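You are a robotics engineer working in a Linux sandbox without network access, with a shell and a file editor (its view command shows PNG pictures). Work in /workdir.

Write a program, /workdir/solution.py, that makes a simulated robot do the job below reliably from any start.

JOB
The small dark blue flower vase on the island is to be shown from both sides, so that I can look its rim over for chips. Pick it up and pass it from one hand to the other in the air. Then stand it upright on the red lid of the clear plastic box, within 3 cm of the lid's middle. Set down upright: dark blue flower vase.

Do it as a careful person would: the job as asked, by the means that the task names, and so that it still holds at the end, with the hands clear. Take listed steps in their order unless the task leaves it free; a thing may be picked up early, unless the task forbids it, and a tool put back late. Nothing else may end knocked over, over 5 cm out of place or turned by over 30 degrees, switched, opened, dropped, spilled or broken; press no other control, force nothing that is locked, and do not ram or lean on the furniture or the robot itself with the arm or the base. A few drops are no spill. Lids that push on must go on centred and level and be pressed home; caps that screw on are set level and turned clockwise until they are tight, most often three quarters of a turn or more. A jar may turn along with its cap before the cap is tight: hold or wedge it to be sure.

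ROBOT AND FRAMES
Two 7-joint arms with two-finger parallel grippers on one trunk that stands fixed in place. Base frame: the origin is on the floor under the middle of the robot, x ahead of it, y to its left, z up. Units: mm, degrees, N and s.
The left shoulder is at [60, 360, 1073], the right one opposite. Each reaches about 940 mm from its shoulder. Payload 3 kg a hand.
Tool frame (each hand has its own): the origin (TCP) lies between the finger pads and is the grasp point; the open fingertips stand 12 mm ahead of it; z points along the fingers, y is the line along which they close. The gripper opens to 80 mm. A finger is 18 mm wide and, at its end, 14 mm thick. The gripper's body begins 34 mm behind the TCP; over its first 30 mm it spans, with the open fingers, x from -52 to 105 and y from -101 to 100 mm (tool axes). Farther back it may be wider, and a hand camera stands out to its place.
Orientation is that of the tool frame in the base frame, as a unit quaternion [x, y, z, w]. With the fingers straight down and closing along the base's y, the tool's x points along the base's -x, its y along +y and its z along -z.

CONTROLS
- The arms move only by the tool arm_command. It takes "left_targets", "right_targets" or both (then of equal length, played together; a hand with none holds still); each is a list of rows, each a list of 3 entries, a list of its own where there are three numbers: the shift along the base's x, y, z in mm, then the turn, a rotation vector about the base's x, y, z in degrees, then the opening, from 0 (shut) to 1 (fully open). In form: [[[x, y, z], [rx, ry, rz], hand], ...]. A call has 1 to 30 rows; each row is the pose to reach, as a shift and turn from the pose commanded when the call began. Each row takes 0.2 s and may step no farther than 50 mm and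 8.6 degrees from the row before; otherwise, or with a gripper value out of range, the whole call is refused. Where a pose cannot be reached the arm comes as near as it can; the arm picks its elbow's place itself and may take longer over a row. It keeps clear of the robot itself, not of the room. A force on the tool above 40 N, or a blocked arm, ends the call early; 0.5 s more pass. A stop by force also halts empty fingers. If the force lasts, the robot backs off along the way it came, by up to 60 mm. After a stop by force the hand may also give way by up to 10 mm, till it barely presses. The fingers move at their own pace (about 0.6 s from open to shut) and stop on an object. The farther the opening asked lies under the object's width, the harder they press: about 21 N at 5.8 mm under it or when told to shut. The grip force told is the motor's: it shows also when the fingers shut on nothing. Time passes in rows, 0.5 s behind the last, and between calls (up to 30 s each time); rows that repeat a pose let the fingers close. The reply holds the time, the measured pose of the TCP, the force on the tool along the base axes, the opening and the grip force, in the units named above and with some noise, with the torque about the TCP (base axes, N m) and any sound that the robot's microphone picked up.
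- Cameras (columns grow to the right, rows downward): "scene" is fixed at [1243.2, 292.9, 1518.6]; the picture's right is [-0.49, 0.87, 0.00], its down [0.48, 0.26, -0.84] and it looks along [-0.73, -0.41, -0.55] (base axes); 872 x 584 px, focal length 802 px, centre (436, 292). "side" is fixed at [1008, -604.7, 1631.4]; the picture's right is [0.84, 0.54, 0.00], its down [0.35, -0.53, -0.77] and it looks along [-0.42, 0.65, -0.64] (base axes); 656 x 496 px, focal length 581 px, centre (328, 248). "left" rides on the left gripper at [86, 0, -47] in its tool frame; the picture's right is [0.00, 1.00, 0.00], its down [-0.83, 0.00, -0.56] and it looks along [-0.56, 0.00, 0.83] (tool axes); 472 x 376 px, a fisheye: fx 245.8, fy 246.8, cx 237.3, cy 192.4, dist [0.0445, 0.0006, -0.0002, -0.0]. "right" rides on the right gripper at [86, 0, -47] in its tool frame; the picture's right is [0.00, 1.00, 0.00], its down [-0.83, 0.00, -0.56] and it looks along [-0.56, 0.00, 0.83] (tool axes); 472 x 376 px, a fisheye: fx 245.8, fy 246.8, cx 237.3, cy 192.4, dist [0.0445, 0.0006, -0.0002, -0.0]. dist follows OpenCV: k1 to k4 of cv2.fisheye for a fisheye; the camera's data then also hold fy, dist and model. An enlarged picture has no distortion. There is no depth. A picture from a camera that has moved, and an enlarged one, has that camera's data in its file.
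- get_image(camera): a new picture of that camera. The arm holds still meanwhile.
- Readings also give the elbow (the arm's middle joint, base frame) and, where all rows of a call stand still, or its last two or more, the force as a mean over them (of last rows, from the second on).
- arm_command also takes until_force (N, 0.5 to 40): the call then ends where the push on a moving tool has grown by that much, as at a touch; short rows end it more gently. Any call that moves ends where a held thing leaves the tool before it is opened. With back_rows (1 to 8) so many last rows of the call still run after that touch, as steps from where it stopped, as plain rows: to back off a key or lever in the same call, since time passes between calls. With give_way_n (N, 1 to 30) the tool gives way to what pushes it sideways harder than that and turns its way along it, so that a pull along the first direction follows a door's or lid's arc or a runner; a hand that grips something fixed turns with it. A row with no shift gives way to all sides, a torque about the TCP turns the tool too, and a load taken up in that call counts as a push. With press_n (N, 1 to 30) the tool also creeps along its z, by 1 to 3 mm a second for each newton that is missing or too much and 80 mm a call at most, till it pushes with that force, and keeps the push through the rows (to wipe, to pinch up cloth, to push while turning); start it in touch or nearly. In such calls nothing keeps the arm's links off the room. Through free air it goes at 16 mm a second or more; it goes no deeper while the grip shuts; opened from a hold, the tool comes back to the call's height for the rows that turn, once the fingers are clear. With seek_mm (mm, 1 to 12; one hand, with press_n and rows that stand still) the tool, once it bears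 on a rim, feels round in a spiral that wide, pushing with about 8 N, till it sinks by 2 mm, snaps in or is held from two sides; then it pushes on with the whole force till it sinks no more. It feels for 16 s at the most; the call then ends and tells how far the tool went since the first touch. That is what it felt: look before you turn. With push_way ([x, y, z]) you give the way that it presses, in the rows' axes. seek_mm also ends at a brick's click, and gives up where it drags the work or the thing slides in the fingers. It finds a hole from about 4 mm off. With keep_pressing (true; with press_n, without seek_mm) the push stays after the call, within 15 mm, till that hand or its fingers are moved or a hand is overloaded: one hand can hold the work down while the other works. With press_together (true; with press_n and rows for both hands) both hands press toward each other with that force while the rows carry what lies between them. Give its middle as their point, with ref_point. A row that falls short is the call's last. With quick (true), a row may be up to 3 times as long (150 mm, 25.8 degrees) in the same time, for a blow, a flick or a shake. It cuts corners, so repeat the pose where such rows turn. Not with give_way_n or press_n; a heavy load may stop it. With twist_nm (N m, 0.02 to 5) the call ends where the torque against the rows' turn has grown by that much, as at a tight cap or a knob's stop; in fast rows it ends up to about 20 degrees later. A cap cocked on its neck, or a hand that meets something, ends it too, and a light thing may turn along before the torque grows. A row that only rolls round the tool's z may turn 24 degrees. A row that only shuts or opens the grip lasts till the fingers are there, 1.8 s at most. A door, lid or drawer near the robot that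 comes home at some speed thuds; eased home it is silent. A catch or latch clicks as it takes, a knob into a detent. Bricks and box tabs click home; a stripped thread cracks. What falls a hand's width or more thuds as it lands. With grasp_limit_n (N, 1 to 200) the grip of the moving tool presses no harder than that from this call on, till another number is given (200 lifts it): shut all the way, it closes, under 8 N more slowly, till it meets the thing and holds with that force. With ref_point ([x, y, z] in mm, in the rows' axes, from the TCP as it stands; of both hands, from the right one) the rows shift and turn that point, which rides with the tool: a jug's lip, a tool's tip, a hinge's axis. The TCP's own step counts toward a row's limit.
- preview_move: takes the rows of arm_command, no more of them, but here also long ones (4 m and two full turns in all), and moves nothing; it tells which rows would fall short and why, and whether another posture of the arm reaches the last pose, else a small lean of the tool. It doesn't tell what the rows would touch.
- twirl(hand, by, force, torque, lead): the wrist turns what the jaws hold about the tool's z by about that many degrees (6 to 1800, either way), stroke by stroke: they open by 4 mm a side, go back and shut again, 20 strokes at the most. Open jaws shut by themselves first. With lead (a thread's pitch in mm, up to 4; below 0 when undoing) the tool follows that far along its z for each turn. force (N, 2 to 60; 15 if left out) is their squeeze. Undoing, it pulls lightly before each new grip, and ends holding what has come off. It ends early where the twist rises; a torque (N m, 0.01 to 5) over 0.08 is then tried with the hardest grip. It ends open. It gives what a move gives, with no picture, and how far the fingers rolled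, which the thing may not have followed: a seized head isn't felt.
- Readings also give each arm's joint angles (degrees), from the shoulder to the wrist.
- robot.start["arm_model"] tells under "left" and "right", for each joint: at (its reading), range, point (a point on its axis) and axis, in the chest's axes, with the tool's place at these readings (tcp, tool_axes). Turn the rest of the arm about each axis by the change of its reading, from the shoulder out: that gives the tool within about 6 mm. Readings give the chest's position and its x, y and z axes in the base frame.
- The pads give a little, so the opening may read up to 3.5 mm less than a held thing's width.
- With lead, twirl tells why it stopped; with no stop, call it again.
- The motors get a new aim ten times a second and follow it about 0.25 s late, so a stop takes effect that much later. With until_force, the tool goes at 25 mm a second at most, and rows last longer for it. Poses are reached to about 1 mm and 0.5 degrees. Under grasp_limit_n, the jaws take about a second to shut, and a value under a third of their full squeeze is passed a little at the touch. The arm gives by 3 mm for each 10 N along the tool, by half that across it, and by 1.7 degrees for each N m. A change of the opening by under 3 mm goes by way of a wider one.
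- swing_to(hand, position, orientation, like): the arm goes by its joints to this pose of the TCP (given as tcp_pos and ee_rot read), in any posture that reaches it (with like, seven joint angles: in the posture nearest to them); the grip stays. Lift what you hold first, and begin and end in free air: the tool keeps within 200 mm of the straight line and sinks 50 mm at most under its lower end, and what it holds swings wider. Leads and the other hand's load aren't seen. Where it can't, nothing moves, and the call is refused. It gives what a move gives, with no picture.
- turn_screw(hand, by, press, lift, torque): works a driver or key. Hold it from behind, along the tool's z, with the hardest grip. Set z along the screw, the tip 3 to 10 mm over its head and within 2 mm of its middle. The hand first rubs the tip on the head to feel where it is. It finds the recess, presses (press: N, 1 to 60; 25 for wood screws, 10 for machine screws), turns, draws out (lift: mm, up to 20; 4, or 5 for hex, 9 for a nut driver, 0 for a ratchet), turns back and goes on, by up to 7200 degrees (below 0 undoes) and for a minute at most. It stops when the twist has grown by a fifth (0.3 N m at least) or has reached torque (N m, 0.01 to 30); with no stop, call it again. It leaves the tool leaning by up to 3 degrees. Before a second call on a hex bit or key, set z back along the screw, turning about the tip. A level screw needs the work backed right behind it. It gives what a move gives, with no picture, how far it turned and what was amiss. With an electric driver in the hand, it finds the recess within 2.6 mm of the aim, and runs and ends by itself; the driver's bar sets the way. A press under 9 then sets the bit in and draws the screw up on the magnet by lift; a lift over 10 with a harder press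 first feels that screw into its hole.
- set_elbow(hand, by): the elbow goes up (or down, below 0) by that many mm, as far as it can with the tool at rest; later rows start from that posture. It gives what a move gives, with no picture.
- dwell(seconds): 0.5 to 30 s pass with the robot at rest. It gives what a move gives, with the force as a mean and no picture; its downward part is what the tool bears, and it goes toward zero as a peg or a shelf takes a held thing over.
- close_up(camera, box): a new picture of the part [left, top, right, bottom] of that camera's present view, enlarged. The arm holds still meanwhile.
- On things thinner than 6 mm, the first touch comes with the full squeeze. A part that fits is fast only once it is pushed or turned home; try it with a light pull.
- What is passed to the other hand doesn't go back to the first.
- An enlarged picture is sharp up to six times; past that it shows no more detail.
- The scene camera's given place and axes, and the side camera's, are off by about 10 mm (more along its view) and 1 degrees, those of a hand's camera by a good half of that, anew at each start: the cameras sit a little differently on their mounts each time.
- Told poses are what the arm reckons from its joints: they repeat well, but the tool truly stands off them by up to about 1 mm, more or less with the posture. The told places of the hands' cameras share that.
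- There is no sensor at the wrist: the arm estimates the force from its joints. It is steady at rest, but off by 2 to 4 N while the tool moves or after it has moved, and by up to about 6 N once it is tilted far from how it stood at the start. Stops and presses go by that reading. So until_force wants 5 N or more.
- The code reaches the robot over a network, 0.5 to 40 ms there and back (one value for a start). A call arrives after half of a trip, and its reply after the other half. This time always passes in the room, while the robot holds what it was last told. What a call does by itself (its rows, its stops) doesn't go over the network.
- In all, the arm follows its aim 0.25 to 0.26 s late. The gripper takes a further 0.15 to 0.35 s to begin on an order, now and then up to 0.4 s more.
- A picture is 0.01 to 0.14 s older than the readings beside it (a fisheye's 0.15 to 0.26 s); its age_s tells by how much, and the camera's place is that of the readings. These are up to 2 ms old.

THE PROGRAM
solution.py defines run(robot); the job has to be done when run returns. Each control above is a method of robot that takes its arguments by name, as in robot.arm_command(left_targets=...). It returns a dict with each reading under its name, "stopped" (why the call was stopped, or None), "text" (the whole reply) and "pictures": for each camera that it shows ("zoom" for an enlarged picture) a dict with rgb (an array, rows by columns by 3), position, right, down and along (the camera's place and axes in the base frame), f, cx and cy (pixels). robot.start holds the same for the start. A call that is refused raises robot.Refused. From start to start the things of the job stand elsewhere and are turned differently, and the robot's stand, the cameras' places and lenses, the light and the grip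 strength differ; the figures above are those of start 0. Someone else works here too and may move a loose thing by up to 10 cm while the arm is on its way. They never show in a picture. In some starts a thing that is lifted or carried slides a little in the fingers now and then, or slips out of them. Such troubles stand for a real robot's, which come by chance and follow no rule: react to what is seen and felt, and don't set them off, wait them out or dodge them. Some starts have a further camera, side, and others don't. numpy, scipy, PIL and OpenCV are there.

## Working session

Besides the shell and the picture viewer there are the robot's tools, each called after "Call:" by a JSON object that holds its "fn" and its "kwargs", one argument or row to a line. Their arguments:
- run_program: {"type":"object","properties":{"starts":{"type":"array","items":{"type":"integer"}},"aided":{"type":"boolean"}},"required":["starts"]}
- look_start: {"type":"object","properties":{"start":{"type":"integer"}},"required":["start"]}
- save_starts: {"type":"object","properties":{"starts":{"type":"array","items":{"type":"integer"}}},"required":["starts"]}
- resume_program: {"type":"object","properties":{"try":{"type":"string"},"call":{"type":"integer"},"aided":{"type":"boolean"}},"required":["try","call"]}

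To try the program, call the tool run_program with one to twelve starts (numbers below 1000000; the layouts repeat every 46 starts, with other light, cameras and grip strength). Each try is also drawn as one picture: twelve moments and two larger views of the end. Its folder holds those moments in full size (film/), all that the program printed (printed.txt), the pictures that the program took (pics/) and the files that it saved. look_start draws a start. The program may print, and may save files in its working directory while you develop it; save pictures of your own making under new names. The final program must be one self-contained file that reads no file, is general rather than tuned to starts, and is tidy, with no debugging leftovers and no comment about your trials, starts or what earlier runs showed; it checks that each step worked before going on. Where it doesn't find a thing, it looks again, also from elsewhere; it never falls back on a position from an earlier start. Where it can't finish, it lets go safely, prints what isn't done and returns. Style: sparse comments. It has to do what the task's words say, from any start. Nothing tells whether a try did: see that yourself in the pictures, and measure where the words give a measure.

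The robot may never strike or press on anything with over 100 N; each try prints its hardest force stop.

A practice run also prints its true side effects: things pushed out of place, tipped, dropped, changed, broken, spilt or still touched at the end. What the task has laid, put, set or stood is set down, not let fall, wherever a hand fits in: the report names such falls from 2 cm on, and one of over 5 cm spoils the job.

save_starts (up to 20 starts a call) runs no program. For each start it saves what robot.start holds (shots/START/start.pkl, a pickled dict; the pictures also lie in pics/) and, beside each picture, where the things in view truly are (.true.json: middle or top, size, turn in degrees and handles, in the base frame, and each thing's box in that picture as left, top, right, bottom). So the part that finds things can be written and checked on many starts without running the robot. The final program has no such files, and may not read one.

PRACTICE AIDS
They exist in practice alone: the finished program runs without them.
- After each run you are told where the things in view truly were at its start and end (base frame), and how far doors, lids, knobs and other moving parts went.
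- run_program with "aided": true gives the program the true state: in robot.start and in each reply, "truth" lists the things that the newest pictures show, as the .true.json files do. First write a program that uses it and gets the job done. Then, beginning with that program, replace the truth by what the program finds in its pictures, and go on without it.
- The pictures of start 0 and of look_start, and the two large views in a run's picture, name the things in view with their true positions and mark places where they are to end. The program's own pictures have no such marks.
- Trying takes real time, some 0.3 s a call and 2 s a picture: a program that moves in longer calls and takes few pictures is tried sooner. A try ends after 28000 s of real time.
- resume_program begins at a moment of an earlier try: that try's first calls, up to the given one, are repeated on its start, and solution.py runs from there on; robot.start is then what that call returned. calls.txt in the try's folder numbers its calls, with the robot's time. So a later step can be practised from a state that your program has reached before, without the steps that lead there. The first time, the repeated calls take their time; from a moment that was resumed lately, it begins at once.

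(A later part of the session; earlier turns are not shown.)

Call:
{"fn": "run_program", "kwargs": {
  "starts": [4600,4601,4602,4603,4604,4605,4606,4607,4608,4609,4610,4611],
  "aided": true
}}

```text
start 4600: the program ran to its end; ended at 102 s after 83 calls; force stops 0; side effects: none; picture: runs/024_start4600/film.png
truly, at the start (base frame, mm): dark blue bud vase middle [846.0, 100.0, 972.0], turned -90.0 degrees; lid middle [806.0, -150.0, 973.0], turned -90.0 degrees; food box middle [806.0, -150.0, 944.0], turned -90.0 degrees
truly, at the end (base frame, mm): dark blue bud vase middle [804.0, -146.0, 1036.0], turned -121.0 degrees; lid middle [806.0, -150.0, 973.0], turned -90.0 degrees; vent key middle [731.0, -552.0, 920.0], slid to -0.0 (shut 0.0, open 2.0); food box middle [806.0, -150.0, 944.0], turned -90.0 degrees
truly, parts that move: vent key slides from 0 (shut) to 2 (open) mm: -0 at the start, -0 to -0 on the way, -0 at the end; island utensil drawer slides from 0 (shut) to 360 (open) mm: 0 at the start, 0 to 0 on the way, 0 at the end; island spoon drawer slides from 0 (shut) to 360 (open) mm: 0 at the start, 0 to 0 on the way, 0 at the end
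Done: the vase went from hand to hand and stands on the lid.

start 4601: the program ran to its end; ended at 102 s after 82 calls; force stops 0; side effects: none; picture: runs/024_start4601/film.png
truly, at the start (base frame, mm): dark blue bud vase middle [860.0, 16.0, 972.0], turned -90.0 degrees; lid middle [820.0, -234.0, 973.0], turned -90.0 degrees; food box middle [820.0, -234.0, 944.0], turned -90.0 degrees
truly, at the end (base frame, mm): dark blue bud vase middle [820.0, -232.0, 1036.0], turned -110.0 degrees; lid middle [820.0, -234.0, 973.0], turned -90.0 degrees; vent key middle [781.0, -502.0, 920.0], slid to -0.0 (shut 0.0, open 2.0); food box middle [820.0, -234.0, 944.0], turned -90.0 degrees
truly, parts that move: vent key slides from 0 (shut) to 2 (open) mm: -0 at the start, -0 to -0 on the way, -0 at the end; island utensil drawer slides from 0 (shut) to 360 (open) mm: 0 at the start, 0 to 0 on the way, 0 at the end; island spoon drawer slides from 0 (shut) to 360 (open) mm: 0 at the start, 0 to 0 on the way, 0 at the end
Done: the vase went from hand to hand and stands on the lid.

start 4602: the program ran to its end; ended at 100 s after 80 calls; force stops 0; side effects: none; picture: runs/024_start4602/film.png
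truly, at the start (base frame, mm): dark blue bud vase middle [860.0, -10.0, 972.0], turned -90.0 degrees; lid middle [820.0, -260.0, 973.0], turned -90.0 degrees; food box middle [820.0, -260.0, 944.0], turned -90.0 degrees
truly, at the end (base frame, mm): dark blue bud vase middle [818.0, -257.0, 1036.0], turned -111.0 degrees; lid middle [820.0, -260.0, 973.0], turned -90.0 degrees; vent key middle [781.0, -502.0, 920.0], slid to -0.0 (shut 0.0, open 2.0); food box middle [820.0, -260.0, 944.0], turned -90.0 degrees
truly, parts that move: vent key slides from 0 (shut) to 2 (open) mm: -0 at the start, -0 to -0 on the way, -0 at the end; island utensil drawer slides from 0 (shut) to 360 (open) mm: 0 at the start, 0 to 0 on the way, 0 at the end; island spoon drawer slides from 0 (shut) to 360 (open) mm: 0 at the start, 0 to 0 on the way, 0 at the end
Done: the vase went from hand to hand and stands on the lid.

start 4603: the program ran to its end; ended at 102 s after 82 calls; force stops 0; side effects: none; picture: runs/024_start4603/film.png
truly, at the start (base frame, mm): dark blue bud vase middle [810.0, 277.0, 972.0], turned -90.0 degrees; lid middle [770.0, 27.0, 973.0], turned -90.0 degrees; food box middle [770.0, 27.0, 944.0], turned -90.0 degrees
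truly, at the end (base frame, mm): dark blue bud vase middle [768.0, 28.0, 1036.0], turned -136.0 degrees; lid middle [770.0, 27.0, 973.0], turned -90.0 degrees; food box middle [770.0, 27.0, 944.0], turned -90.0 degrees
truly, parts that move: island utensil drawer slides from 0 (shut) to 360 (open) mm: 0 at the start, 0 to 0 on the way, 0 at the end
Done: the vase went from hand to hand and stands on the lid.

start 4604: the program ran to its end; ended at 191 s after 149 calls; force stops 0; side effects: none; picture: runs/024_start4604/film.png
truly, at the start (base frame, mm): dark blue bud vase middle [813.0, 100.0, 972.0], turned -90.0 degrees; lid middle [773.0, -150.0, 973.0], turned -90.0 degrees; food box middle [773.0, -150.0, 944.0], turned -90.0 degrees
truly, at the end (base frame, mm): dark blue bud vase middle [773.0, -148.0, 1036.0], turned -114.0 degrees; lid middle [773.0, -150.0, 973.0], turned -90.0 degrees; vent key middle [781.0, -552.0, 920.0], slid to -0.0 (shut 0.0, open 2.0); food box middle [773.0, -150.0, 944.0], turned -90.0 degrees
truly, parts that move: island utensil drawer slides from 0 (shut) to 360 (open) mm: 0 at the start, 0 to 0 on the way, 0 at the end; island spoon drawer slides from 0 (shut) to 360 (open) mm: 0 at the start, 0 to 0 on the way, 0 at the end; vent key slides from 0 (shut) to 2 (open) mm: -0 at the start, -0 to -0 on the way, -0 at the end
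Looking again, as the left hand was stopped: stopped in row 5 (left hand): the held thing left the tool; the commanded pose is now the measured one.
Looking again, as the left hand was stopped: stopped in row 5 (left hand): the held thing left the tool; the commanded pose is now the measured one.
Done: the vase went from hand to hand and stands on the lid.

start 4605: the program ran to its end; ended at 339 s after 276 calls; force stops 0; side effects: none; picture: runs/024_start4605/film.png
truly, at the start (base frame, mm): dark blue bud vase middle [760.0, 233.0, 972.0], turned -90.0 degrees; lid middle [720.0, -17.0, 973.0], turned -90.0 degrees
truly, at the end (base frame, mm): dark blue bud vase middle [719.0, -11.0, 1036.0], turned -68.0 degrees; lid middle [720.0, -17.0, 973.0], turned -90.0 degrees; food box middle [720.0, -17.0, 944.0], turned -90.0 degrees; vent key middle [681.0, -502.0, 920.0], slid to -0.0 (shut 0.0, open 2.0)
truly, parts that move: island utensil drawer slides from 0 (shut) to 360 (open) mm: 0 at the start, 0 to 0 on the way, 0 at the end; vent key slides from 0 (shut) to 2 (open) mm: -0 at the start, -0 to -0 on the way, -0 at the end
Looking again, as the vase isn't in the left hand.
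Looking again, as the vase isn't in the left hand.
Looking again, as the vase isn't in the left hand.
Looking again, as the vase isn't in the left hand.
Done: the vase went from hand to hand and stands on the lid.

start 4606: the program ran to its end; ended at 98 s after 81 calls; force stops 0; side effects: none; picture: runs/024_start4606/film.png
truly, at the start (base frame, mm): dark blue bud vase middle [810.0, 184.0, 972.0], turned -90.0 degrees; lid middle [770.0, -66.0, 973.0], turned -90.0 degrees; food box middle [770.0, -66.0, 944.0], turned -90.0 degrees; vent key middle [731.0, -502.0, 920.0], slid to -0.0 (shut 0.0, open 2.0)
truly, at the end (base frame, mm): dark blue bud vase middle [768.0, -66.0, 1036.0], turned -130.0 degrees; lid middle [770.0, -66.0, 973.0], turned -90.0 degrees; vent key middle [731.0, -502.0, 920.0], slid to -0.0 (shut 0.0, open 2.0); food box middle [770.0, -66.0, 944.0], turned -90.0 degrees
truly, parts that move: vent key slides from 0 (shut) to 2 (open) mm: -0 at the start, -0 to -0 on the way, -0 at the end; island utensil drawer slides from 0 (shut) to 360 (open) mm: 0 at the start, 0 to 0 on the way, 0 at the end; island spoon drawer slides from 0 (shut) to 360 (open) mm: 0 at the start, 0 to 0 on the way, 0 at the end
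Done: the vase went from hand to hand and stands on the lid.

start 4607: the program ran to its end; ended at 103 s after 83 calls; force stops 0; side effects: none; picture: runs/024_start4607/film.png
truly, at the start (base frame, mm): dark blue bud vase middle [810.0, 176.0, 972.0], turned -90.0 degrees; lid middle [770.0, -74.0, 973.0], turned -90.0 degrees; food box middle [770.0, -74.0, 944.0], turned -90.0 degrees
truly, at the end (base frame, mm): dark blue bud vase middle [770.0, -69.0, 1036.0], turned -132.0 degrees; lid middle [770.0, -74.0, 973.0], turned -90.0 degrees; food box middle [770.0, -74.0, 944.0], turned -90.0 degrees; vent key middle [731.0, -552.0, 920.0], slid to -0.0 (shut 0.0, open 2.0)
truly, parts that move: vent key slides from 0 (shut) to 2 (open) mm: -0 at the start, -0 to -0 on the way, -0 at the end; island utensil drawer slides from 0 (shut) to 360 (open) mm: 0 at the start, 0 to 0 on the way, 0 at the end
Done: the vase went from hand to hand and stands on the lid.

start 4608: the program ran to its end; ended at 106 s after 86 calls; force stops 0; side effects: none; picture: runs/024_start4608/film.png
truly, at the start (base frame, mm): dark blue bud vase middle [860.0, 175.0, 972.0], turned -90.0 degrees; lid middle [820.0, -75.0, 973.0], turned -90.0 degrees; food box middle [820.0, -75.0, 944.0], turned -90.0 degrees
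truly, at the end (base frame, mm): dark blue bud vase middle [821.0, -70.0, 1036.0], turned -117.0 degrees; lid middle [820.0, -75.0, 973.0], turned -90.0 degrees; food box middle [820.0, -75.0, 944.0], turned -90.0 degrees; vent key middle [781.0, -602.0, 920.0], slid to -0.0 (shut 0.0, open 2.0)
truly, parts that move: island utensil drawer slides from 0 (shut) to 360 (open) mm: 0 at the start, 0 to 0 on the way, 0 at the end; vent key slides from 0 (shut) to 2 (open) mm: -0 at the start, -0 to -0 on the way, -0 at the end
Done: the vase went from hand to hand and stands on the lid.

start 4609: the program ran to its end; ended at 101 s after 81 calls; force stops 0; side effects: none; picture: runs/024_start4609/film.png
truly, at the start (base frame, mm): dark blue bud vase middle [760.0, 102.0, 972.0], turned -90.0 degrees; lid middle [720.0, -148.0, 973.0], turned -90.0 degrees; food box middle [720.0, -148.0, 944.0], turned -90.0 degrees
truly, at the end (base frame, mm): dark blue bud vase middle [719.0, -148.0, 1036.0], turned -118.0 degrees; lid middle [720.0, -148.0, 973.0], turned -90.0 degrees; vent key middle [681.0, -602.0, 920.0], slid to -0.0 (shut 0.0, open 2.0); food box middle [720.0, -148.0, 944.0], turned -90.0 degrees
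truly, parts that move: island utensil drawer slides from 0 (shut) to 360 (open) mm: 0 at the start, 0 to 0 on the way, 0 at the end; island spoon drawer slides from 0 (shut) to 360 (open) mm: 0 at the start, 0 to 0 on the way, 0 at the end; vent key slides from 0 (shut) to 2 (open) mm: -0 at the start, -0 to -0 on the way, -0 at the end
Done: the vase went from hand to hand and stands on the lid.

start 4610: the program ran to its end; ended at 114 s after 105 calls; force stops 0; side effects: none; picture: runs/024_start4610/film.png
truly, at the start (base frame, mm): dark blue bud vase middle [810.0, 258.0, 972.0], turned -90.0 degrees; lid middle [770.0, 8.0, 973.0], turned -90.0 degrees; food box middle [770.0, 8.0, 944.0], turned -90.0 degrees
truly, at the end (base frame, mm): dark blue bud vase middle [770.0, 10.0, 1036.0], turned -136.0 degrees; lid middle [770.0, 8.0, 973.0], turned -90.0 degrees; food box middle [770.0, 8.0, 944.0], turned -90.0 degrees
truly, parts that move: island utensil drawer slides from 0 (shut) to 360 (open) mm: 0 at the start, 0 to 0 on the way, 0 at the end
Done: the vase went from hand to hand and stands on the lid.

start 4611: the program ran to its end; ended at 160 s after 137 calls; force stops 0; side effects: none; picture: runs/024_start4611/film.png
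truly, at the start (base frame, mm): dark blue bud vase middle [762.0, 50.0, 972.0], turned -90.0 degrees; lid middle [722.0, -200.0, 973.0], turned -90.0 degrees; food box middle [722.0, -200.0, 944.0], turned -90.0 degrees; vent key middle [731.0, -602.0, 920.0], slid to -0.0 (shut 0.0, open 2.0)
truly, at the end (base frame, mm): dark blue bud vase middle [721.0, -197.0, 1036.0], turned -104.0 degrees; lid middle [722.0, -200.0, 973.0], turned -90.0 degrees; vent key middle [731.0, -602.0, 920.0], slid to -0.0 (shut 0.0, open 2.0); food box middle [722.0, -200.0, 944.0], turned -90.0 degrees
truly, parts that move: vent key slides from 0 (shut) to 2 (open) mm: -0 at the start, -0 to -0 on the way, -0 at the end; island utensil drawer slides from 0 (shut) to 360 (open) mm: 0 at the start, 0 to 0 on the way, 0 at the end; island spoon drawer slides from 0 (shut) to 360 (open) mm: 0 at the start, 0 to 0 on the way, 0 at the end
Looking again, as the left hand was stopped: stopped in row 5 (left hand): the held thing left the tool; the commanded pose is now the measured one.
Done: the vase went from hand to hand and stands on the lid.
```

```bash
cd /workdir && grep -v "reaches\|search\|follow_lid\|find_" runs/024_start4605/out.txt | cut -c1-210 | sed -n 1,175p
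```

```text
  t2.1 left 2 [566.7, 382.3, 1257.0] w 80.1 80.1 F [0.1, -4.8, -0.1] elb 1398.1 T ([760.0, 233.0, 972.0], 0, -90.0) 
  t6.0 right 2 [456.0, -245.0, 1294.1] w 80.1 80.1 F [-1.2, 1.8, -1.3] elb 1395.0 T ([760.0, 233.0, 972.0], 0, -90.0) 
calibrate 1.9s (np.float64(916.7), [[2.0, -1.1, -9.6], [-0.8, 9.3, -4.4]])
survey 8.1s (('[756.5, 233.1, 974.4] tilt 0 hd -1', 'T', ([760.0, 233.0, 972.0], 0, -90.0)), [716.1, -16.5, 984.4], ([720.0, -17.0, 973.0], 0, -90.0))
plan 0.0s ('left', '[756.5, 233.1, 974.4] tilt 0 hd -50', 'grasp', [0.99, 0.0, -0.14], [0.0, 0.0, 74.0], Meeting(spot=array([760.       , 232.       , 916.7100726]), headings={'left': -90, 'right': 76}), 7)
  t20.7 right 21 [713.8, 48.7, 1219.8] w 80.1 80.1 F [-2.8, -3.5, 3.0] elb 1339.1 T ([760.0, 233.0, 972.0], 0, -90.0) 
  t26.1 left 24 [674.6, 332.3, 1167.4] w 80.1 80.1 F [-2.1, -3.9, -2.9] elb 1391.2 T ([760.0, 233.0, 972.0], 0, -90.0) 
track 0.2s ('[759.5, 235.2, 974.4] tilt 0 hd -50', 'T', ([760.0, 233.0, 972.0], 0, -90.0))
  t28.6 left 4 [702.5, 303.7, 1103.6] w 80.1 80.1 F [-1.4, -1.4, -2.7] elb 1375.0 T ([760.0, 233.0, 972.0], 0, -90.0) 
track 0.2s ('[758.8, 235.4, 974.4] tilt 0 hd -50', 'T', ([760.0, 233.0, 972.0], 0, -90.0))
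  t31.1 left 4 [714.6, 288.3, 1040.7] w 80.1 80.1 F [-1.4, -3.5, -1.2] elb 1356.9 T ([760.0, 233.0, 972.0], 0, -90.0) 
track 0.2s ('[758.4, 236.0, 974.4] tilt 0 hd -50', 'T', ([760.0, 233.0, 972.0], 0, -90.0))
  t33.5 left 3 [733.5, 265.2, 1026.3] w 80.1 80.1 F [-1.2, -1.7, -0.7] elb 1344.1 T ([760.0, 233.0, 972.0], 0, -90.0) 
track 0.2s ('[758.1, 235.7, 974.4] tilt 0 hd -50', 'T', ([760.0, 233.0, 972.0], 0, -90.0))
  t36.7 left 4 [759.0, 235.1, 1021.4] w 80.1 80.1 F [-1.7, -0.9, -2.2] elb 1330.0 T ([760.0, 233.0, 972.0], 0, -90.0) 
  t38.4 left 3 [759.0, 235.2, 1021.2] w 29.4 80.1 F [-1.3, -1.7, -1.8] elb 1330.0 T ([760.0, 233.0, 972.0], 0, -90.0) 
  t39.9 left 5 [757.6, 233.5, 1045.6] w 0.0 80.1 F [-2.7, -2.4, -2.1] elb 1313.0 T ([756.0, 228.0, 972.0], 2, -95.0) 
## Looking again, as the vase isn't in the left hand.
  t41.6 left 3 [758.0, 232.7, 1045.4] w 80.1 80.1 F [-2.3, -2.2, -2.3] elb 1313.1 T ([754.0, 227.0, 972.0], 0, -95.0) 
  t43.8 left 8 [734.2, 298.8, 1176.2] w 80.1 80.1 F [-1.9, -0.3, -4.6] elb 1354.9 T ([754.0, 227.0, 972.0], 0, -95.0) 
  t48.6 left 21 [608.1, 464.3, 1226.7] w 80.1 80.1 F [0.6, -1.5, -1.4] elb 1388.9 T ([754.0, 227.0, 972.0], 0, -95.0) 
  t53.4 right 21 [608.4, 5.4, 1227.1] w 80.1 80.1 F [0.4, 0.8, 0.0] elb 1338.0 T ([754.0, 227.0, 972.0], 0, -95.0) 
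survey 4.7s (('[751.1, 227.6, 974.3] tilt 0 hd 7', 'T', ([754.0, 227.0, 972.0], 0, -95.0)), [716.6, -16.3, 984.6], ([720.0, -17.0, 973.0], 0, -90.0))
plan 0.0s ('left', '[751.1, 227.6, 974.3] tilt 0 hd -51', 'grasp', [0.99, 0.0, -0.14], [0.0, 0.0, 74.0], Meeting(spot=array([760.       , 232.       , 916.7100726]), headings={'left': -90, 'right': 76}), 7)
  t63.8 right 21 [713.9, 48.3, 1219.2] w 80.1 80.1 F [-1.6, -5.0, 2.8] elb 1339.0 T ([754.0, 227.0, 972.0], 0, -95.0) 
  t69.2 left 24 [669.8, 327.6, 1168.3] w 80.1 80.1 F [-0.8, -3.0, -2.1] elb 1392.1 T ([754.0, 227.0, 972.0], 0, -95.0) 
track 0.2s ('[753.6, 229.4, 974.3] tilt 0 hd -51', 'T', ([754.0, 227.0, 972.0], 0, -95.0))
  t71.7 left 4 [696.8, 298.4, 1102.9] w 80.1 80.1 F [-1.9, -1.1, -0.5] elb 1377.1 T ([754.0, 227.0, 972.0], 0, -95.0) 
track 0.2s ('[753.2, 229.6, 974.3] tilt 0 hd -51', 'T', ([754.0, 227.0, 972.0], 0, -95.0))
  t74.2 left 4 [709.6, 283.1, 1041.1] w 80.1 80.1 F [-0.8, -2.5, -1.3] elb 1358.0 T ([754.0, 227.0, 972.0], 0, -95.0) 
track 0.2s ('[752.4, 230.4, 974.3] tilt 0 hd -51', 'T', ([754.0, 227.0, 972.0], 0, -95.0))
  t76.5 left 3 [729.5, 259.8, 1026.2] w 80.1 80.1 F [-0.9, -1.8, -1.8] elb 1344.8 T ([754.0, 227.0, 972.0], 0, -95.0) 
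track 0.2s ('[752.1, 230.0, 974.3] tilt 0 hd -51', 'T', ([754.0, 227.0, 972.0], 0, -95.0))
  t79.7 left 4 [751.6, 230.1, 1020.2] w 80.1 80.1 F [-0.4, -1.0, -2.4] elb 1334.0 T ([754.0, 227.0, 972.0], 0, -95.0) 
  t81.8 left 3 [751.6, 230.2, 1020.3] w 29.1 80.1 F [-0.2, -1.3, -2.6] elb 1334.1 T ([754.0, 227.0, 972.0], 0, -95.0) 
  t83.3 left 5 [755.8, 229.8, 1046.6] w 29.1 80.1 F [-0.1, -1.3, -4.6] elb 1315.0 T ([757.0, 226.0, 998.0], 1, -115.0) 
  t84.5 left 3 [759.8, 231.9, 1045.5] w 29.1 80.1 F [-0.3, -3.1, -2.7] elb 1263.0 T ([760.0, 228.0, 997.0], 1, -135.0) 
  t86.6 right 8 [743.6, 164.4, 1079.0] w 29.1 80.1 F [-0.8, -6.0, 3.8] elb 1239.1 T ([760.0, 227.0, 997.0], 1, -135.0) 
  t87.5 left 2 [760.1, 231.8, 1077.0] w 0.0 80.1 F [-0.8, -3.7, -3.3] elb 1275.1 T ([682.0, 226.0, 948.0], 82, -100.0) 
## Looking again, as the vase isn't in the left hand.
  t89.2 left 3 [760.0, 231.8, 1077.0] w 80.1 80.1 F [-0.6, -3.1, -2.9] elb 1275.1 T ([649.0, 228.0, 938.0], 101, -75.0) 
  t91.1 left 7 [760.0, 301.5, 1175.3] w 80.1 80.1 F [-0.5, -1.6, -3.5] elb 1288.9 T ([649.0, 228.0, 938.0], 101, -75.0) 
  t93.0 right 7 [726.3, 96.9, 1172.3] w 80.1 80.1 F [-4.0, -4.5, 2.3] elb 1309.0 T ([649.0, 228.0, 938.0], 101, -75.0) 
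  t97.2 left 18 [609.9, 460.8, 1226.7] w 80.1 80.1 F [0.0, -1.0, -0.6] elb 1388.9 T ([649.0, 228.0, 938.0], 101, -75.0) 
  t101.9 right 21 [610.2, 0.7, 1227.2] w 80.1 80.1 F [0.3, -1.2, -1.2] elb 1339.8 T ([649.0, 228.0, 938.0], 101, -75.0) 
survey 4.8s (('[646.1, 227.7, 941.9] tilt 100 hd -179', 'T', ([649.0, 228.0, 938.0], 101, -75.0)), [717.0, -16.1, 984.5], ([720.0, -17.0, 973.0], 0, -90.0))
  t109.6 right 7 [449.3, -221.3, 1226.2] w 80.1 80.1 F [0.4, -1.0, -2.3] elb 1392.9 T ([649.0, 228.0, 938.0], 101, -75.0) 
  t111.3 left 6 [449.0, 600.1, 1227.0] w 80.1 80.1 F [0.3, -0.9, -0.7] elb 1395.9 T ([649.0, 228.0, 938.0], 101, -75.0) 
plan 0.0s ('left', '[646.1, 227.7, 941.9] tilt 100 hd -179', 'grasp', [0.99, 0.0, -0.14], [-4.0, 0.0, 68.0], None, 30)
  t114.1 left 11 [566.2, 225.3, 1131.9] w 80.1 80.1 F [-1.0, -0.5, -0.2] elb 1399.0 T ([649.0, 228.0, 938.0], 101, -75.0) 
track 0.1s ('[645.6, 228.2, 941.9] tilt 100 hd -178', 'T', ([649.0, 228.0, 938.0], 101, -75.0))
  t116.7 left 5 [578.4, 226.1, 1024.9] w 80.1 80.1 F [-1.8, -2.2, 1.2] elb 1395.1 T ([649.0, 228.0, 938.0], 101, -75.0) 
track 0.2s ('[645.1, 228.2, 941.9] tilt 100 hd -178', 'T', ([649.0, 228.0, 938.0], 101, -75.0))
  t118.8 left 2 [583.3, 226.4, 1005.5] w 80.1 80.1 F [-2.8, -3.2, 1.5] elb 1393.1 T ([649.0, 228.0, 938.0], 101, -75.0) 
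track 0.3s ('[645.1, 228.2, 941.9] tilt 100 hd -178', 'T', ([649.0, 228.0, 938.0], 101, -75.0))
  t121.3 left 3 [593.3, 226.8, 974.6] w 80.1 80.1 F [-0.6, -0.7, 0.1] elb 1386.0 T ([649.0, 228.0, 938.0], 101, -75.0) 
track 0.2s ('[644.8, 228.6, 941.9] tilt 100 hd -178', 'T', ([649.0, 228.0, 938.0], 101, -75.0))
  t124.5 left 4 [604.4, 227.0, 939.3] w 80.1 80.1 F [-0.2, -1.5, -0.6] elb 1374.8 T ([649.0, 228.0, 938.0], 101, -75.0) 
  t126.4 left 3 [604.4, 227.0, 939.3] w 28.2 80.1 F [-0.5, -1.3, -0.7] elb 1374.8 T ([649.0, 228.0, 938.0], 101, -75.0) 
  t128.0 left 5 [651.3, 228.7, 963.4] w 28.2 80.1 F [-0.7, -2.7, -0.8] elb 1365.8 T ([696.0, 229.0, 946.0], 83, -97.0) 
  t129.3 left 4 [710.1, 229.8, 963.3] w 7.8 80.1 F [-0.6, -3.2, -1.0] elb 1341.9 T ([736.0, 230.0, 939.0], 100, -76.0) 
## Looking again, as the vase isn't in the left hand.
  t131.2 left 3 [709.9, 230.0, 963.0] w 79.8 80.1 F [-0.3, -2.4, -1.5] elb 1342.1 T ([736.0, 230.0, 938.0], 100, -76.0) 
  t133.9 left 11 [688.1, 229.1, 1232.9] w 79.8 80.1 F [-0.8, -1.6, -0.9] elb 1383.0 T ([736.0, 230.0, 938.0], 100, -76.0) 
  t136.6 left 7 [568.7, 459.2, 1227.1] w 79.8 80.1 F [-0.3, -1.7, -0.7] elb 1396.9 T ([736.0, 230.0, 938.0], 100, -76.0) 
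  t138.5 right 7 [568.1, 0.7, 1226.2] w 79.8 80.1 F [-1.0, 0.4, -3.7] elb 1363.0 T ([736.0, 230.0, 938.0], 100, -76.0) 
survey 4.8s (('[732.2, 229.7, 942.0] tilt 100 hd -178', 'T', ([736.0, 230.0, 938.0], 100, -76.0)), [716.3, -16.4, 984.6], ([720.0, -17.0, 973.0], 0, -90.0))
  t145.9 left 5 [459.3, 600.9, 1226.9] w 79.8 80.1 F [-0.6, -2.3, -0.3] elb 1399.0 T ([736.0, 230.0, 938.0], 100, -76.0) 
  t147.9 right 7 [459.0, -220.0, 1226.3] w 79.8 80.1 F [-0.4, -0.2, 0.0] elb 1394.1 T ([736.0, 230.0, 938.0], 100, -76.0) 
plan 0.0s ('left', '[732.2, 229.7, 942.0] tilt 100 hd -178', 'grasp', [0.99, 0.0, -0.14], [-4.0, 0.0, 68.0], None, 25)
  t151.6 left 12 [651.0, 228.5, 1132.6] w 79.8 80.1 F [-1.5, -1.5, 0.0] elb 1390.0 T ([736.0, 230.0, 938.0], 100, -76.0) 
track 0.2s ('[732.6, 230.6, 942.0] tilt 100 hd -178', 'T', ([736.0, 230.0, 938.0], 100, -76.0))
  t155.1 left 5 [665.0, 227.7, 1024.4] w 79.8 80.1 F [-1.0, 0.2, -0.7] elb 1375.1 T ([736.0, 230.0, 938.0], 100, -76.0) 
track 0.2s ('[732.8, 230.8, 942.0] tilt 100 hd -178', 'T', ([736.0, 230.0, 938.0], 100, -76.0))
  t157.2 left 2 [671.6, 229.1, 1005.0] w 79.8 80.1 F [-1.3, -0.3, -1.0] elb 1369.1 T ([736.0, 230.0, 938.0], 100, -76.0) 
track 0.2s ('[733.1, 230.5, 942.0] tilt 100 hd -178', 'T', ([736.0, 230.0, 938.0], 100, -76.0))
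  t159.6 left 3 [680.8, 228.7, 975.5] w 79.8 80.1 F [1.6, -1.8, -0.4] elb 1357.8 T ([736.0, 230.0, 938.0], 100, -76.0) 
track 0.3s ('[733.1, 230.5, 942.0] tilt 100 hd -179', 'T', ([736.0, 230.0, 938.0], 100, -76.0))
  t163.0 left 4 [692.8, 229.3, 938.3] w 79.8 80.1 F [1.0, -2.8, 0.2] elb 1342.0 T ([736.0, 230.0, 938.0], 100, -76.0) 
  t164.8 left 3 [692.9, 229.2, 938.4] w 27.9 80.1 F [0.8, -3.1, 0.1] elb 1342.0 T ([736.0, 230.0, 938.0], 100, -76.0) 
  t166.3 left 5 [725.1, 231.1, 963.9] w 28.2 80.1 F [-2.3, -2.5, -0.8] elb 1335.0 T ([768.0, 232.0, 947.0], 81, -99.0) 
  t168.3 left 4 [728.4, 210.2, 979.1] w 28.2 80.1 F [-0.5, -1.3, -2.6] elb 1328.9 T ([766.0, 216.0, 955.0], 69, -89.0) 
  t170.6 left 5 [738.5, 200.1, 1000.3] w 28.2 80.1 F [0.1, -1.1, -4.0] elb 1321.8 T ([770.0, 207.0, 968.0], 55, -77.0) 
  t172.2 left 5 [754.3, 200.6, 1024.2] w 28.2 80.1 F [-1.2, -2.3, -5.9] elb 1315.1 T ([778.0, 203.0, 985.0], 37, -62.0) 
  t173.6 left 4 [772.4, 210.7, 1039.7] w 28.2 80.1 F [-2.4, -2.7, -5.4] elb 1310.0 T ([789.0, 205.0, 998.0], 21, -43.0) 
  t175.1 left 5 [787.2, 229.2, 1041.2] w 28.2 80.1 F [-1.0, -1.7, -3.7] elb 1303.1 T ([799.0, 213.0, 1000.0], 14, -22.0) 
  t175.9 left 1 [789.0, 235.4, 1039.2] w 28.2 80.1 F [1.0, -1.1, -3.1] elb 1302.0 T ([801.0, 217.0, 999.0], 17, -16.0) 
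sense_held 0.4s ('[798.6, 220.8, 1004.9] tilt 19 hd -55', 'h 95.6', 'T', ([801.0, 217.0, 999.0], 17, -16.0))
  t178.7 left 4 [802.2, 218.7, 1038.7] w 28.2 80.1 F [-0.8, -1.7, -4.3] elb 1309.1 T ([805.0, 212.0, 994.0], 2, -17.0) 
  t180.1 left 4 [801.5, 217.6, 1019.5] w 28.2 80.1 F [-1.2, -0.5, -4.4] elb 1302.1 T ([805.0, 210.0, 974.0], 2, -17.0) 
  t182.2 left 3 [801.6, 217.8, 1018.4] w 28.2 80.1 F [-0.6, 0.3, -3.7] elb 1301.0 T ([805.0, 211.0, 973.0], 2, -17.0) 
  t183.3 left 3 [801.6, 217.7, 1017.5] w 28.2 80.1 F [-0.2, 0.4, -2.7] elb 1301.1 T ([805.0, 211.0, 972.0], 2, -17.0) 
  t184.4 left 3 [801.4, 217.9, 1017.4] w 28.2 80.1 F [-0.8, -0.2, 1.0] elb 1301.0 T ([805.0, 211.0, 972.0], 2, -17.0) 
  t185.5 left 3 [801.3, 217.9, 1017.3] w 28.2 80.1 F [-0.6, -0.1, 2.6] elb 1301.0 T ([805.0, 211.0, 972.0], 2, -17.0) 
set_down 0.0s ('[804.8, 214.2, 1000.6] tilt 0 hd -54', 'T', ([805.0, 211.0, 972.0], 2, -17.0))
  t187.1 left 3 [801.2, 217.9, 1017.3] w 31.2 80.1 F [-0.2, -0.5, -3.0] elb 1301.0 T ([804.0, 212.0, 972.0], 0, -17.0) 
  t188.2 left 3 [801.2, 217.9, 1017.3] w 35.1 80.1 F [-0.4, -0.2, -3.3] elb 1301.0 T ([804.0, 212.0, 972.0], 0, -17.0) 
  t189.3 left 3 [801.2, 217.9, 1017.3] w 38.1 80.1 F [-0.3, -0.5, -3.2] elb 1301.0 T ([804.0, 212.0, 972.0], 0, -17.0) 
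  t190.6 left 3 [801.2, 217.9, 1017.3] w 43.2 80.1 F [-0.4, -0.3, -3.4] elb 1301.0 T ([804.0, 212.0, 972.0], 0, -17.0) 
  t192.1 left 3 [801.2, 217.9, 1017.3] w 80.1 80.1 F [-0.2, -0.5, -2.9] elb 1301.0 T ([804.0, 212.0, 972.0], 0, -17.0) 
  t194.6 left 10 [765.1, 268.8, 1194.5] w 80.1 80.1 F [-0.2, -3.0, -3.6] elb 1364.8 T ([804.0, 212.0, 972.0], 0, -17.0) 
  t199.4 left 21 [655.1, 445.0, 1226.3] w 80.1 80.1 F [0.2, -1.7, -1.1] elb 1374.0 T ([804.0, 212.0, 972.0], 0, -17.0) 
  t202.3 right 8 [654.9, -16.3, 1226.8] w 80.1 80.1 F [-1.4, 0.2, -1.1] elb 1307.8 T ([804.0, 212.0, 972.0], 0, -17.0) 
survey 5.0s (('[800.9, 212.1, 974.3] tilt 0 hd 0', 'T', ([804.0, 212.0, 972.0], 0, -17.0)), [717.0, -16.2, 984.5], ([720.0, -17.0, 973.0], 0, -90.0))
plan 0.0s ('left', '[800.9, 212.1, 974.3] tilt 0 hd -51', 'grasp', [0.99, 0.0, -0.14], [0.0, 0.0, 74.0], Meeting(spot=array([760.       , 216.       , 916.7100726]), headings={'left': -90, 'right': 76}), 7)
  t213.0 right 21 [713.9, 32.1, 1218.6] w 80.1 80.1 F [0.3, -3.3, 3.4] elb 1344.1 T ([804.0, 212.0, 972.0], 0, -17.0) 
  t218.5 left 24 [720.1, 312.9, 1167.7] w 80.1 80.1 F [-1.8, -2.2, -1.8] elb 1379.1 T ([804.0, 212.0, 972.0], 0, -17.0) 
track 0.2s ('[803.4, 213.7, 974.3] tilt 0 hd -51', 'T', ([804.0, 212.0, 972.0], 0, -17.0))
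  t221.2 left 4 [748.3, 282.6, 1102.9] w 80.1 80.1 F [-0.2, -1.4, -2.8] elb 1354.9 T ([804.0, 212.0, 972.0], 0, -17.0) 
track 0.2s ('[802.2, 214.7, 974.3] tilt 0 hd -51', 'T', ([804.0, 212.0, 972.0], 0, -17.0))
  t223.7 left 4 [758.7, 269.6, 1040.6] w 80.1 80.1 F [0.0, -2.6, -2.0] elb 1331.2 T ([804.0, 212.0, 972.0], 0, -17.0) 
track 0.2s ('[801.0, 215.9, 974.3] tilt 0 hd -51', 'T', ([804.0, 212.0, 972.0], 0, -17.0))
  t226.0 left 3 [777.5, 244.1, 1026.2] w 80.1 80.1 F [-0.5, -3.0, -1.4] elb 1314.1 T ([804.0, 212.0, 972.0], 0, -17.0) 
track 0.2s ('[801.6, 215.3, 974.3] tilt 0 hd -51', 'T', ([804.0, 212.0, 972.0], 0, -17.0))
  t229.3 left 4 [801.9, 215.5, 1020.4] w 80.1 80.1 F [0.4, -1.7, -1.9] elb 1294.9 T ([804.0, 212.0, 972.0], 0, -17.0) 
  t231.1 left 3 [801.8, 215.3, 1020.5] w 29.1 80.1 F [0.5, -2.5, -2.1] elb 1295.0 T ([804.0, 212.0, 972.0], 0, -17.0) 
  t232.7 left 5 [780.2, 215.0, 1045.9] w 0.0 80.1 F [-0.9, -3.5, -1.5] elb 1292.0 T ([797.0, 208.0, 972.0], 0, -32.0) 
## Looking again, as the vase isn't in the left hand.
  t234.4 left 3 [780.1, 214.9, 1045.7] w 80.1 80.1 F [-0.6, -3.5, -1.8] elb 1291.8 T ([797.0, 208.0, 972.0], 0, -32.0) 
  t236.6 left 8 [757.2, 279.7, 1176.8] w 80.1 80.1 F [-0.5, -1.8, -2.7] elb 1341.9 T ([797.0, 208.0, 972.0], 0, -32.0) 
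  t241.3 left 21 [651.3, 445.9, 1227.1] w 80.1 80.1 F [1.2, -1.9, -1.2] elb 1375.1 T ([797.0, 208.0, 972.0], 0, -32.0) 
  t246.0 right 21 [651.9, -14.2, 1226.8] w 80.1 80.1 F [0.2, -1.5, -0.4] elb 1309.1 T ([797.0, 208.0, 972.0], 0, -32.0) 
survey 4.9s (('[794.2, 208.6, 974.3] tilt 0 hd 4', 'T', ([797.0, 208.0, 972.0], 0, -32.0)), [716.9, -16.2, 984.5], ([720.0, -17.0, 973.0], 0, -90.0))
plan 0.0s ('left', '[794.2, 208.6, 974.3] tilt 0 hd -52', 'grasp', [0.99, 0.0, -0.14], [0.0, 0.0, 74.0], Meeting(spot=array([760.       , 232.       , 916.7100726]), headings={'left': -90, 'right': 76}), 7)
  t257.5 right 21 [714.6, 49.2, 1219.0] w 80.1 80.1 F [-2.1, -4.7, 2.5] elb 1338.8 T ([797.0, 208.0, 972.0], 0, -32.0) 
  t262.8 left 24 [714.3, 309.5, 1167.6] w 80.1 80.1 F [-3.1, -3.0, -1.2] elb 1381.0 T ([797.0, 208.0, 972.0], 0, -32.0) 
track 0.2s ('[796.5, 210.5, 974.3] tilt 0 hd -52', 'T', ([797.0, 208.0, 972.0], 0, -32.0))
  t265.5 left 4 [741.1, 279.7, 1102.9] w 80.1 80.1 F [0.2, -1.9, -2.0] elb 1358.1 T ([797.0, 208.0, 972.0], 0, -32.0) 
track 0.2s ('[796.1, 210.6, 974.3] tilt 0 hd -52', 'T', ([797.0, 208.0, 972.0], 0, -32.0))
  t268.1 left 4 [753.3, 264.7, 1040.1] w 80.1 80.1 F [-1.0, -1.6, -3.1] elb 1335.0 T ([797.0, 208.0, 972.0], 0, -32.0) 
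track 0.2s ('[795.4, 211.1, 974.3] tilt 0 hd -52', 'T', ([797.0, 208.0, 972.0], 0, -32.0))
  t271.2 left 3 [772.8, 241.3, 1026.7] w 80.1 80.1 F [0.4, -1.4, -2.1] elb 1317.8 T ([797.0, 208.0, 972.0], 0, -32.0) 
track 0.2s ('[795.3, 211.2, 974.3] tilt 0 hd -52', 'T', ([797.0, 208.0, 972.0], 0, -32.0))
  t274.4 left 4 [795.5, 211.3, 1020.5] w 80.1 80.1 F [-0.8, -1.4, -3.4] elb 1301.0 T ([797.0, 208.0, 972.0], 0, -32.0) 
  t276.1 left 3 [795.2, 211.5, 1019.9] w 29.1 80.1 F [-0.4, -1.6, -3.0] elb 1301.0 T ([797.0, 208.0, 972.0], 0, -32.0) 
  t277.6 left 5 [777.0, 221.2, 1045.9] w 29.1 80.1 F [-1.0, -2.5, -3.5] elb 1295.1 T ([778.0, 217.0, 997.0], 1, -51.0) 
  t278.8 left 3 [760.0, 230.8, 1045.6] w 29.1 80.1 F [1.1, -2.3, -4.2] elb 1260.0 T ([760.0, 227.0, 997.0], 0, -70.0) 
  t280.9 right 8 [742.9, 164.5, 1079.6] w 29.1 80.1 F [-0.4, -5.6, 2.8] elb 1239.9 T ([760.0, 227.0, 998.0], 0, -70.0) 
  t281.8 left 2 [760.1, 230.8, 1076.6] w 29.1 80.1 F [-0.7, -1.7, -3.4] elb 1271.8 T ([760.0, 227.0, 1028.0], 0, -70.0) 
sense_held 0.3s ('[759.5, 228.9, 1028.3] tilt 1 hd -90', 'h 106.0', 'T', ([760.0, 227.0, 1028.0], 0, -70.0))
  t286.7 right 7 [759.6, 228.6, 1052.3] w 29.1 80.1 F [-1.7, -6.1, 1.8] elb 1156.1 T ([760.0, 227.0, 1028.0], 0, -70.0) 
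  t288.4 right 3 [759.7, 228.7, 1052.4] w 28.8 32.4 F [-1.4, -4.8, 1.3] elb 1156.1 T ([759.0, 227.0, 1028.0], 0, -69.0) 
  t289.5 left 3 [760.0, 231.0, 1076.8] w 31.8 32.4 F [-1.4, -0.3, -0.7] elb 1271.9 T ([759.0, 227.0, 1028.0], 0, -69.0) 
  t290.7 left 3 [760.1, 231.1, 1076.7] w 36.0 32.4 F [-1.2, -0.2, -0.6] elb 1271.9 T ([759.0, 227.0, 1028.0], 0, -69.0) 
  t291.8 left 3 [760.1, 231.1, 1076.7] w 39.0 32.4 F [-1.1, -0.3, -0.5] elb 1272.0 T ([759.0, 227.0, 1028.0], 0, -69.0) 
  t293.1 left 3 [760.1, 231.1, 1076.6] w 43.8 32.4 F [-1.2, -0.5, -0.6] elb 1272.0 T ([759.0, 227.0, 1028.0], 0, -69.0) 
  t294.6 left 3 [760.2, 231.0, 1076.6] w 79.8 32.4 F [-0.9, -0.6, -0.8] elb 1272.0 T ([759.0, 227.0, 1028.0], 0, -69.0) 
  t296.9 left 5 [760.5, 348.8, 1143.8] w 79.8 32.4 F [0.2, -3.2, -1.3] elb 1268.0 T ([759.0, 227.0, 1028.0], 0, -69.0) 
sense_held 0.3s ('[759.6, 227.3, 1029.4] tilt 1 hd -90', 'h 80.3', 'T', ([759.0, 227.0, 1028.0], 0, -69.0))
  t300.0 right 4 [752.5, 186.9, 1052.1] w 79.8 32.1 F [-1.4, -4.4, 2.0] elb 1205.2 T ([752.0, 185.0, 1028.0], 0, -69.0) 
  t301.3 right 4 [743.6, 131.2, 1051.7] w 79.8 32.1 F [-2.7, -4.6, 0.6] elb 1245.0 T ([743.0, 129.0, 1028.0], 1, -68.0) 
  t302.9 right 5 [739.5, 102.8, 1088.3] w 79.8 32.1 F [-3.4, -5.2, -0.8] elb 1274.9 T ([739.0, 101.0, 1065.0], 1, -68.0) 
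  t304.2 right 4 [729.0, 47.7, 1088.4] w 79.8 32.1 F [-0.9, -4.9, 1.9] elb 1298.9 T ([729.0, 46.0, 1065.0], 1, -68.0) 
  t305.6 right 4 [720.7, -9.2, 1087.9] w 79.8 32.1 F [-0.7, -5.3, 1.2] elb 1318.2 T ([720.0, -11.0, 1064.0], 1, -68.0) 
sense_held 0.3s ('[720.0, -12.2, 1067.4] tilt 2 hd -89', 'h 77.9', 'T', ([720.0, -11.0, 1064.0], 1, -68.0))
  t308.8 right 5 [721.1, -9.0, 1066.4] w 79.8 32.1 F [-1.1, -5.0, 0.4] elb 1310.9 T ([721.0, -11.0, 1043.0], 1, -68.0) 
  t310.9 right 3 [721.1, -8.8, 1065.4] w 79.8 32.1 F [-0.7, -4.2, 2.3] elb 1309.8 T ([721.0, -11.0, 1042.0], 1, -68.0) 
  t312.0 right 3 [721.1, -8.8, 1064.1] w 79.8 32.1 F [-2.1, -4.2, 1.7] elb 1309.8 T ([721.0, -11.0, 1040.0], 1, -68.0) 
  t313.1 right 3 [721.2, -8.9, 1062.1] w 79.8 32.1 F [-2.2, -4.2, 2.1] elb 1308.9 T ([721.0, -11.0, 1038.0], 1, -68.0) 
  t314.3 right 3 [721.2, -8.9, 1060.9] w 79.8 32.1 F [-1.6, -4.7, 1.1] elb 1309.1 T ([721.0, -11.0, 1037.0], 1, -68.0) 
  t315.4 right 3 [721.1, -8.8, 1059.5] w 79.8 32.1 F [-2.4, -5.5, 0.3] elb 1307.9 T ([721.0, -11.0, 1036.0], 1, -68.0) 
  t316.5 right 3 [721.0, -8.9, 1059.4] w 79.8 32.1 F [-1.5, -6.0, 4.7] elb 1307.9 T ([721.0, -11.0, 1036.0], 1, -68.0) 
  t317.6 right 3 [720.9, -8.9, 1059.3] w 79.8 32.1 F [-3.2, -6.2, 8.8] elb 1307.9 T ([721.0, -11.0, 1036.0], 1, -68.0) 
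set_down 0.0s ('[720.0, -12.2, 1067.4] tilt 2 hd -89', 'T', ([721.0, -11.0, 1036.0], 1, -68.0))
  t320.1 right 3 [720.8, -9.0, 1059.3] w 79.8 35.4 F [-2.0, -5.3, 2.8] elb 1307.9 T ([719.0, -11.0, 1036.0], 0, -68.0) 
  t321.2 right 3 [720.8, -9.0, 1059.4] w 79.8 38.4 F [-1.6, -4.7, 3.2] elb 1307.9 T ([719.0, -11.0, 1036.0], 0, -68.0) 
  t322.3 right 3 [720.8, -9.0, 1059.4] w 79.8 42.3 F [-1.0, -4.7, 2.9] elb 1307.9 T ([719.0, -11.0, 1036.0], 0, -68.0) 
  t324.0 right 3 [720.8, -9.0, 1059.4] w 79.8 47.4 F [-1.1, -4.9, 2.7] elb 1307.9 T ([719.0, -11.0, 1036.0], 0, -68.0) 
  t325.7 right 3 [720.8, -9.0, 1059.4] w 79.8 80.1 F [-1.0, -4.7, 2.9] elb 1307.9 T ([719.0, -11.0, 1036.0], 0, -68.0) 
  t327.4 left 5 [759.3, 418.5, 1176.1] w 79.8 80.1 F [0.1, -3.0, -3.5] elb 1247.0 T ([719.0, -11.0, 1036.0], 0, -68.0) 
  t329.3 right 7 [705.9, -77.4, 1170.0] w 79.8 80.1 F [-2.3, -5.2, 2.1] elb 1354.9 T ([719.0, -11.0, 1036.0], 0, -68.0) 
  t334.0 right 21 [570.1, -241.4, 1227.1] w 79.8 80.1 F [-2.6, 1.6, -2.5] elb 1395.9 T ([719.0, -11.0, 1036.0], 0, -68.0) 
  t338.2 left 18 [571.2, 218.3, 1227.3] w 79.8 80.1 F [0.4, -1.1, 0.6] elb 1395.0 T ([719.0, -11.0, 1036.0], 0, -68.0) 
survey 4.8s (('[716.5, -10.7, 1038.6] tilt 0 hd 8', 'T', ([719.0, -11.0, 1036.0], 0, -68.0)), [716.8, -17.0, 984.6], ([720.0, -17.0, 973.0], 0, -90.0))
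## Done: the vase went from hand to hand and stands on the lid.
```

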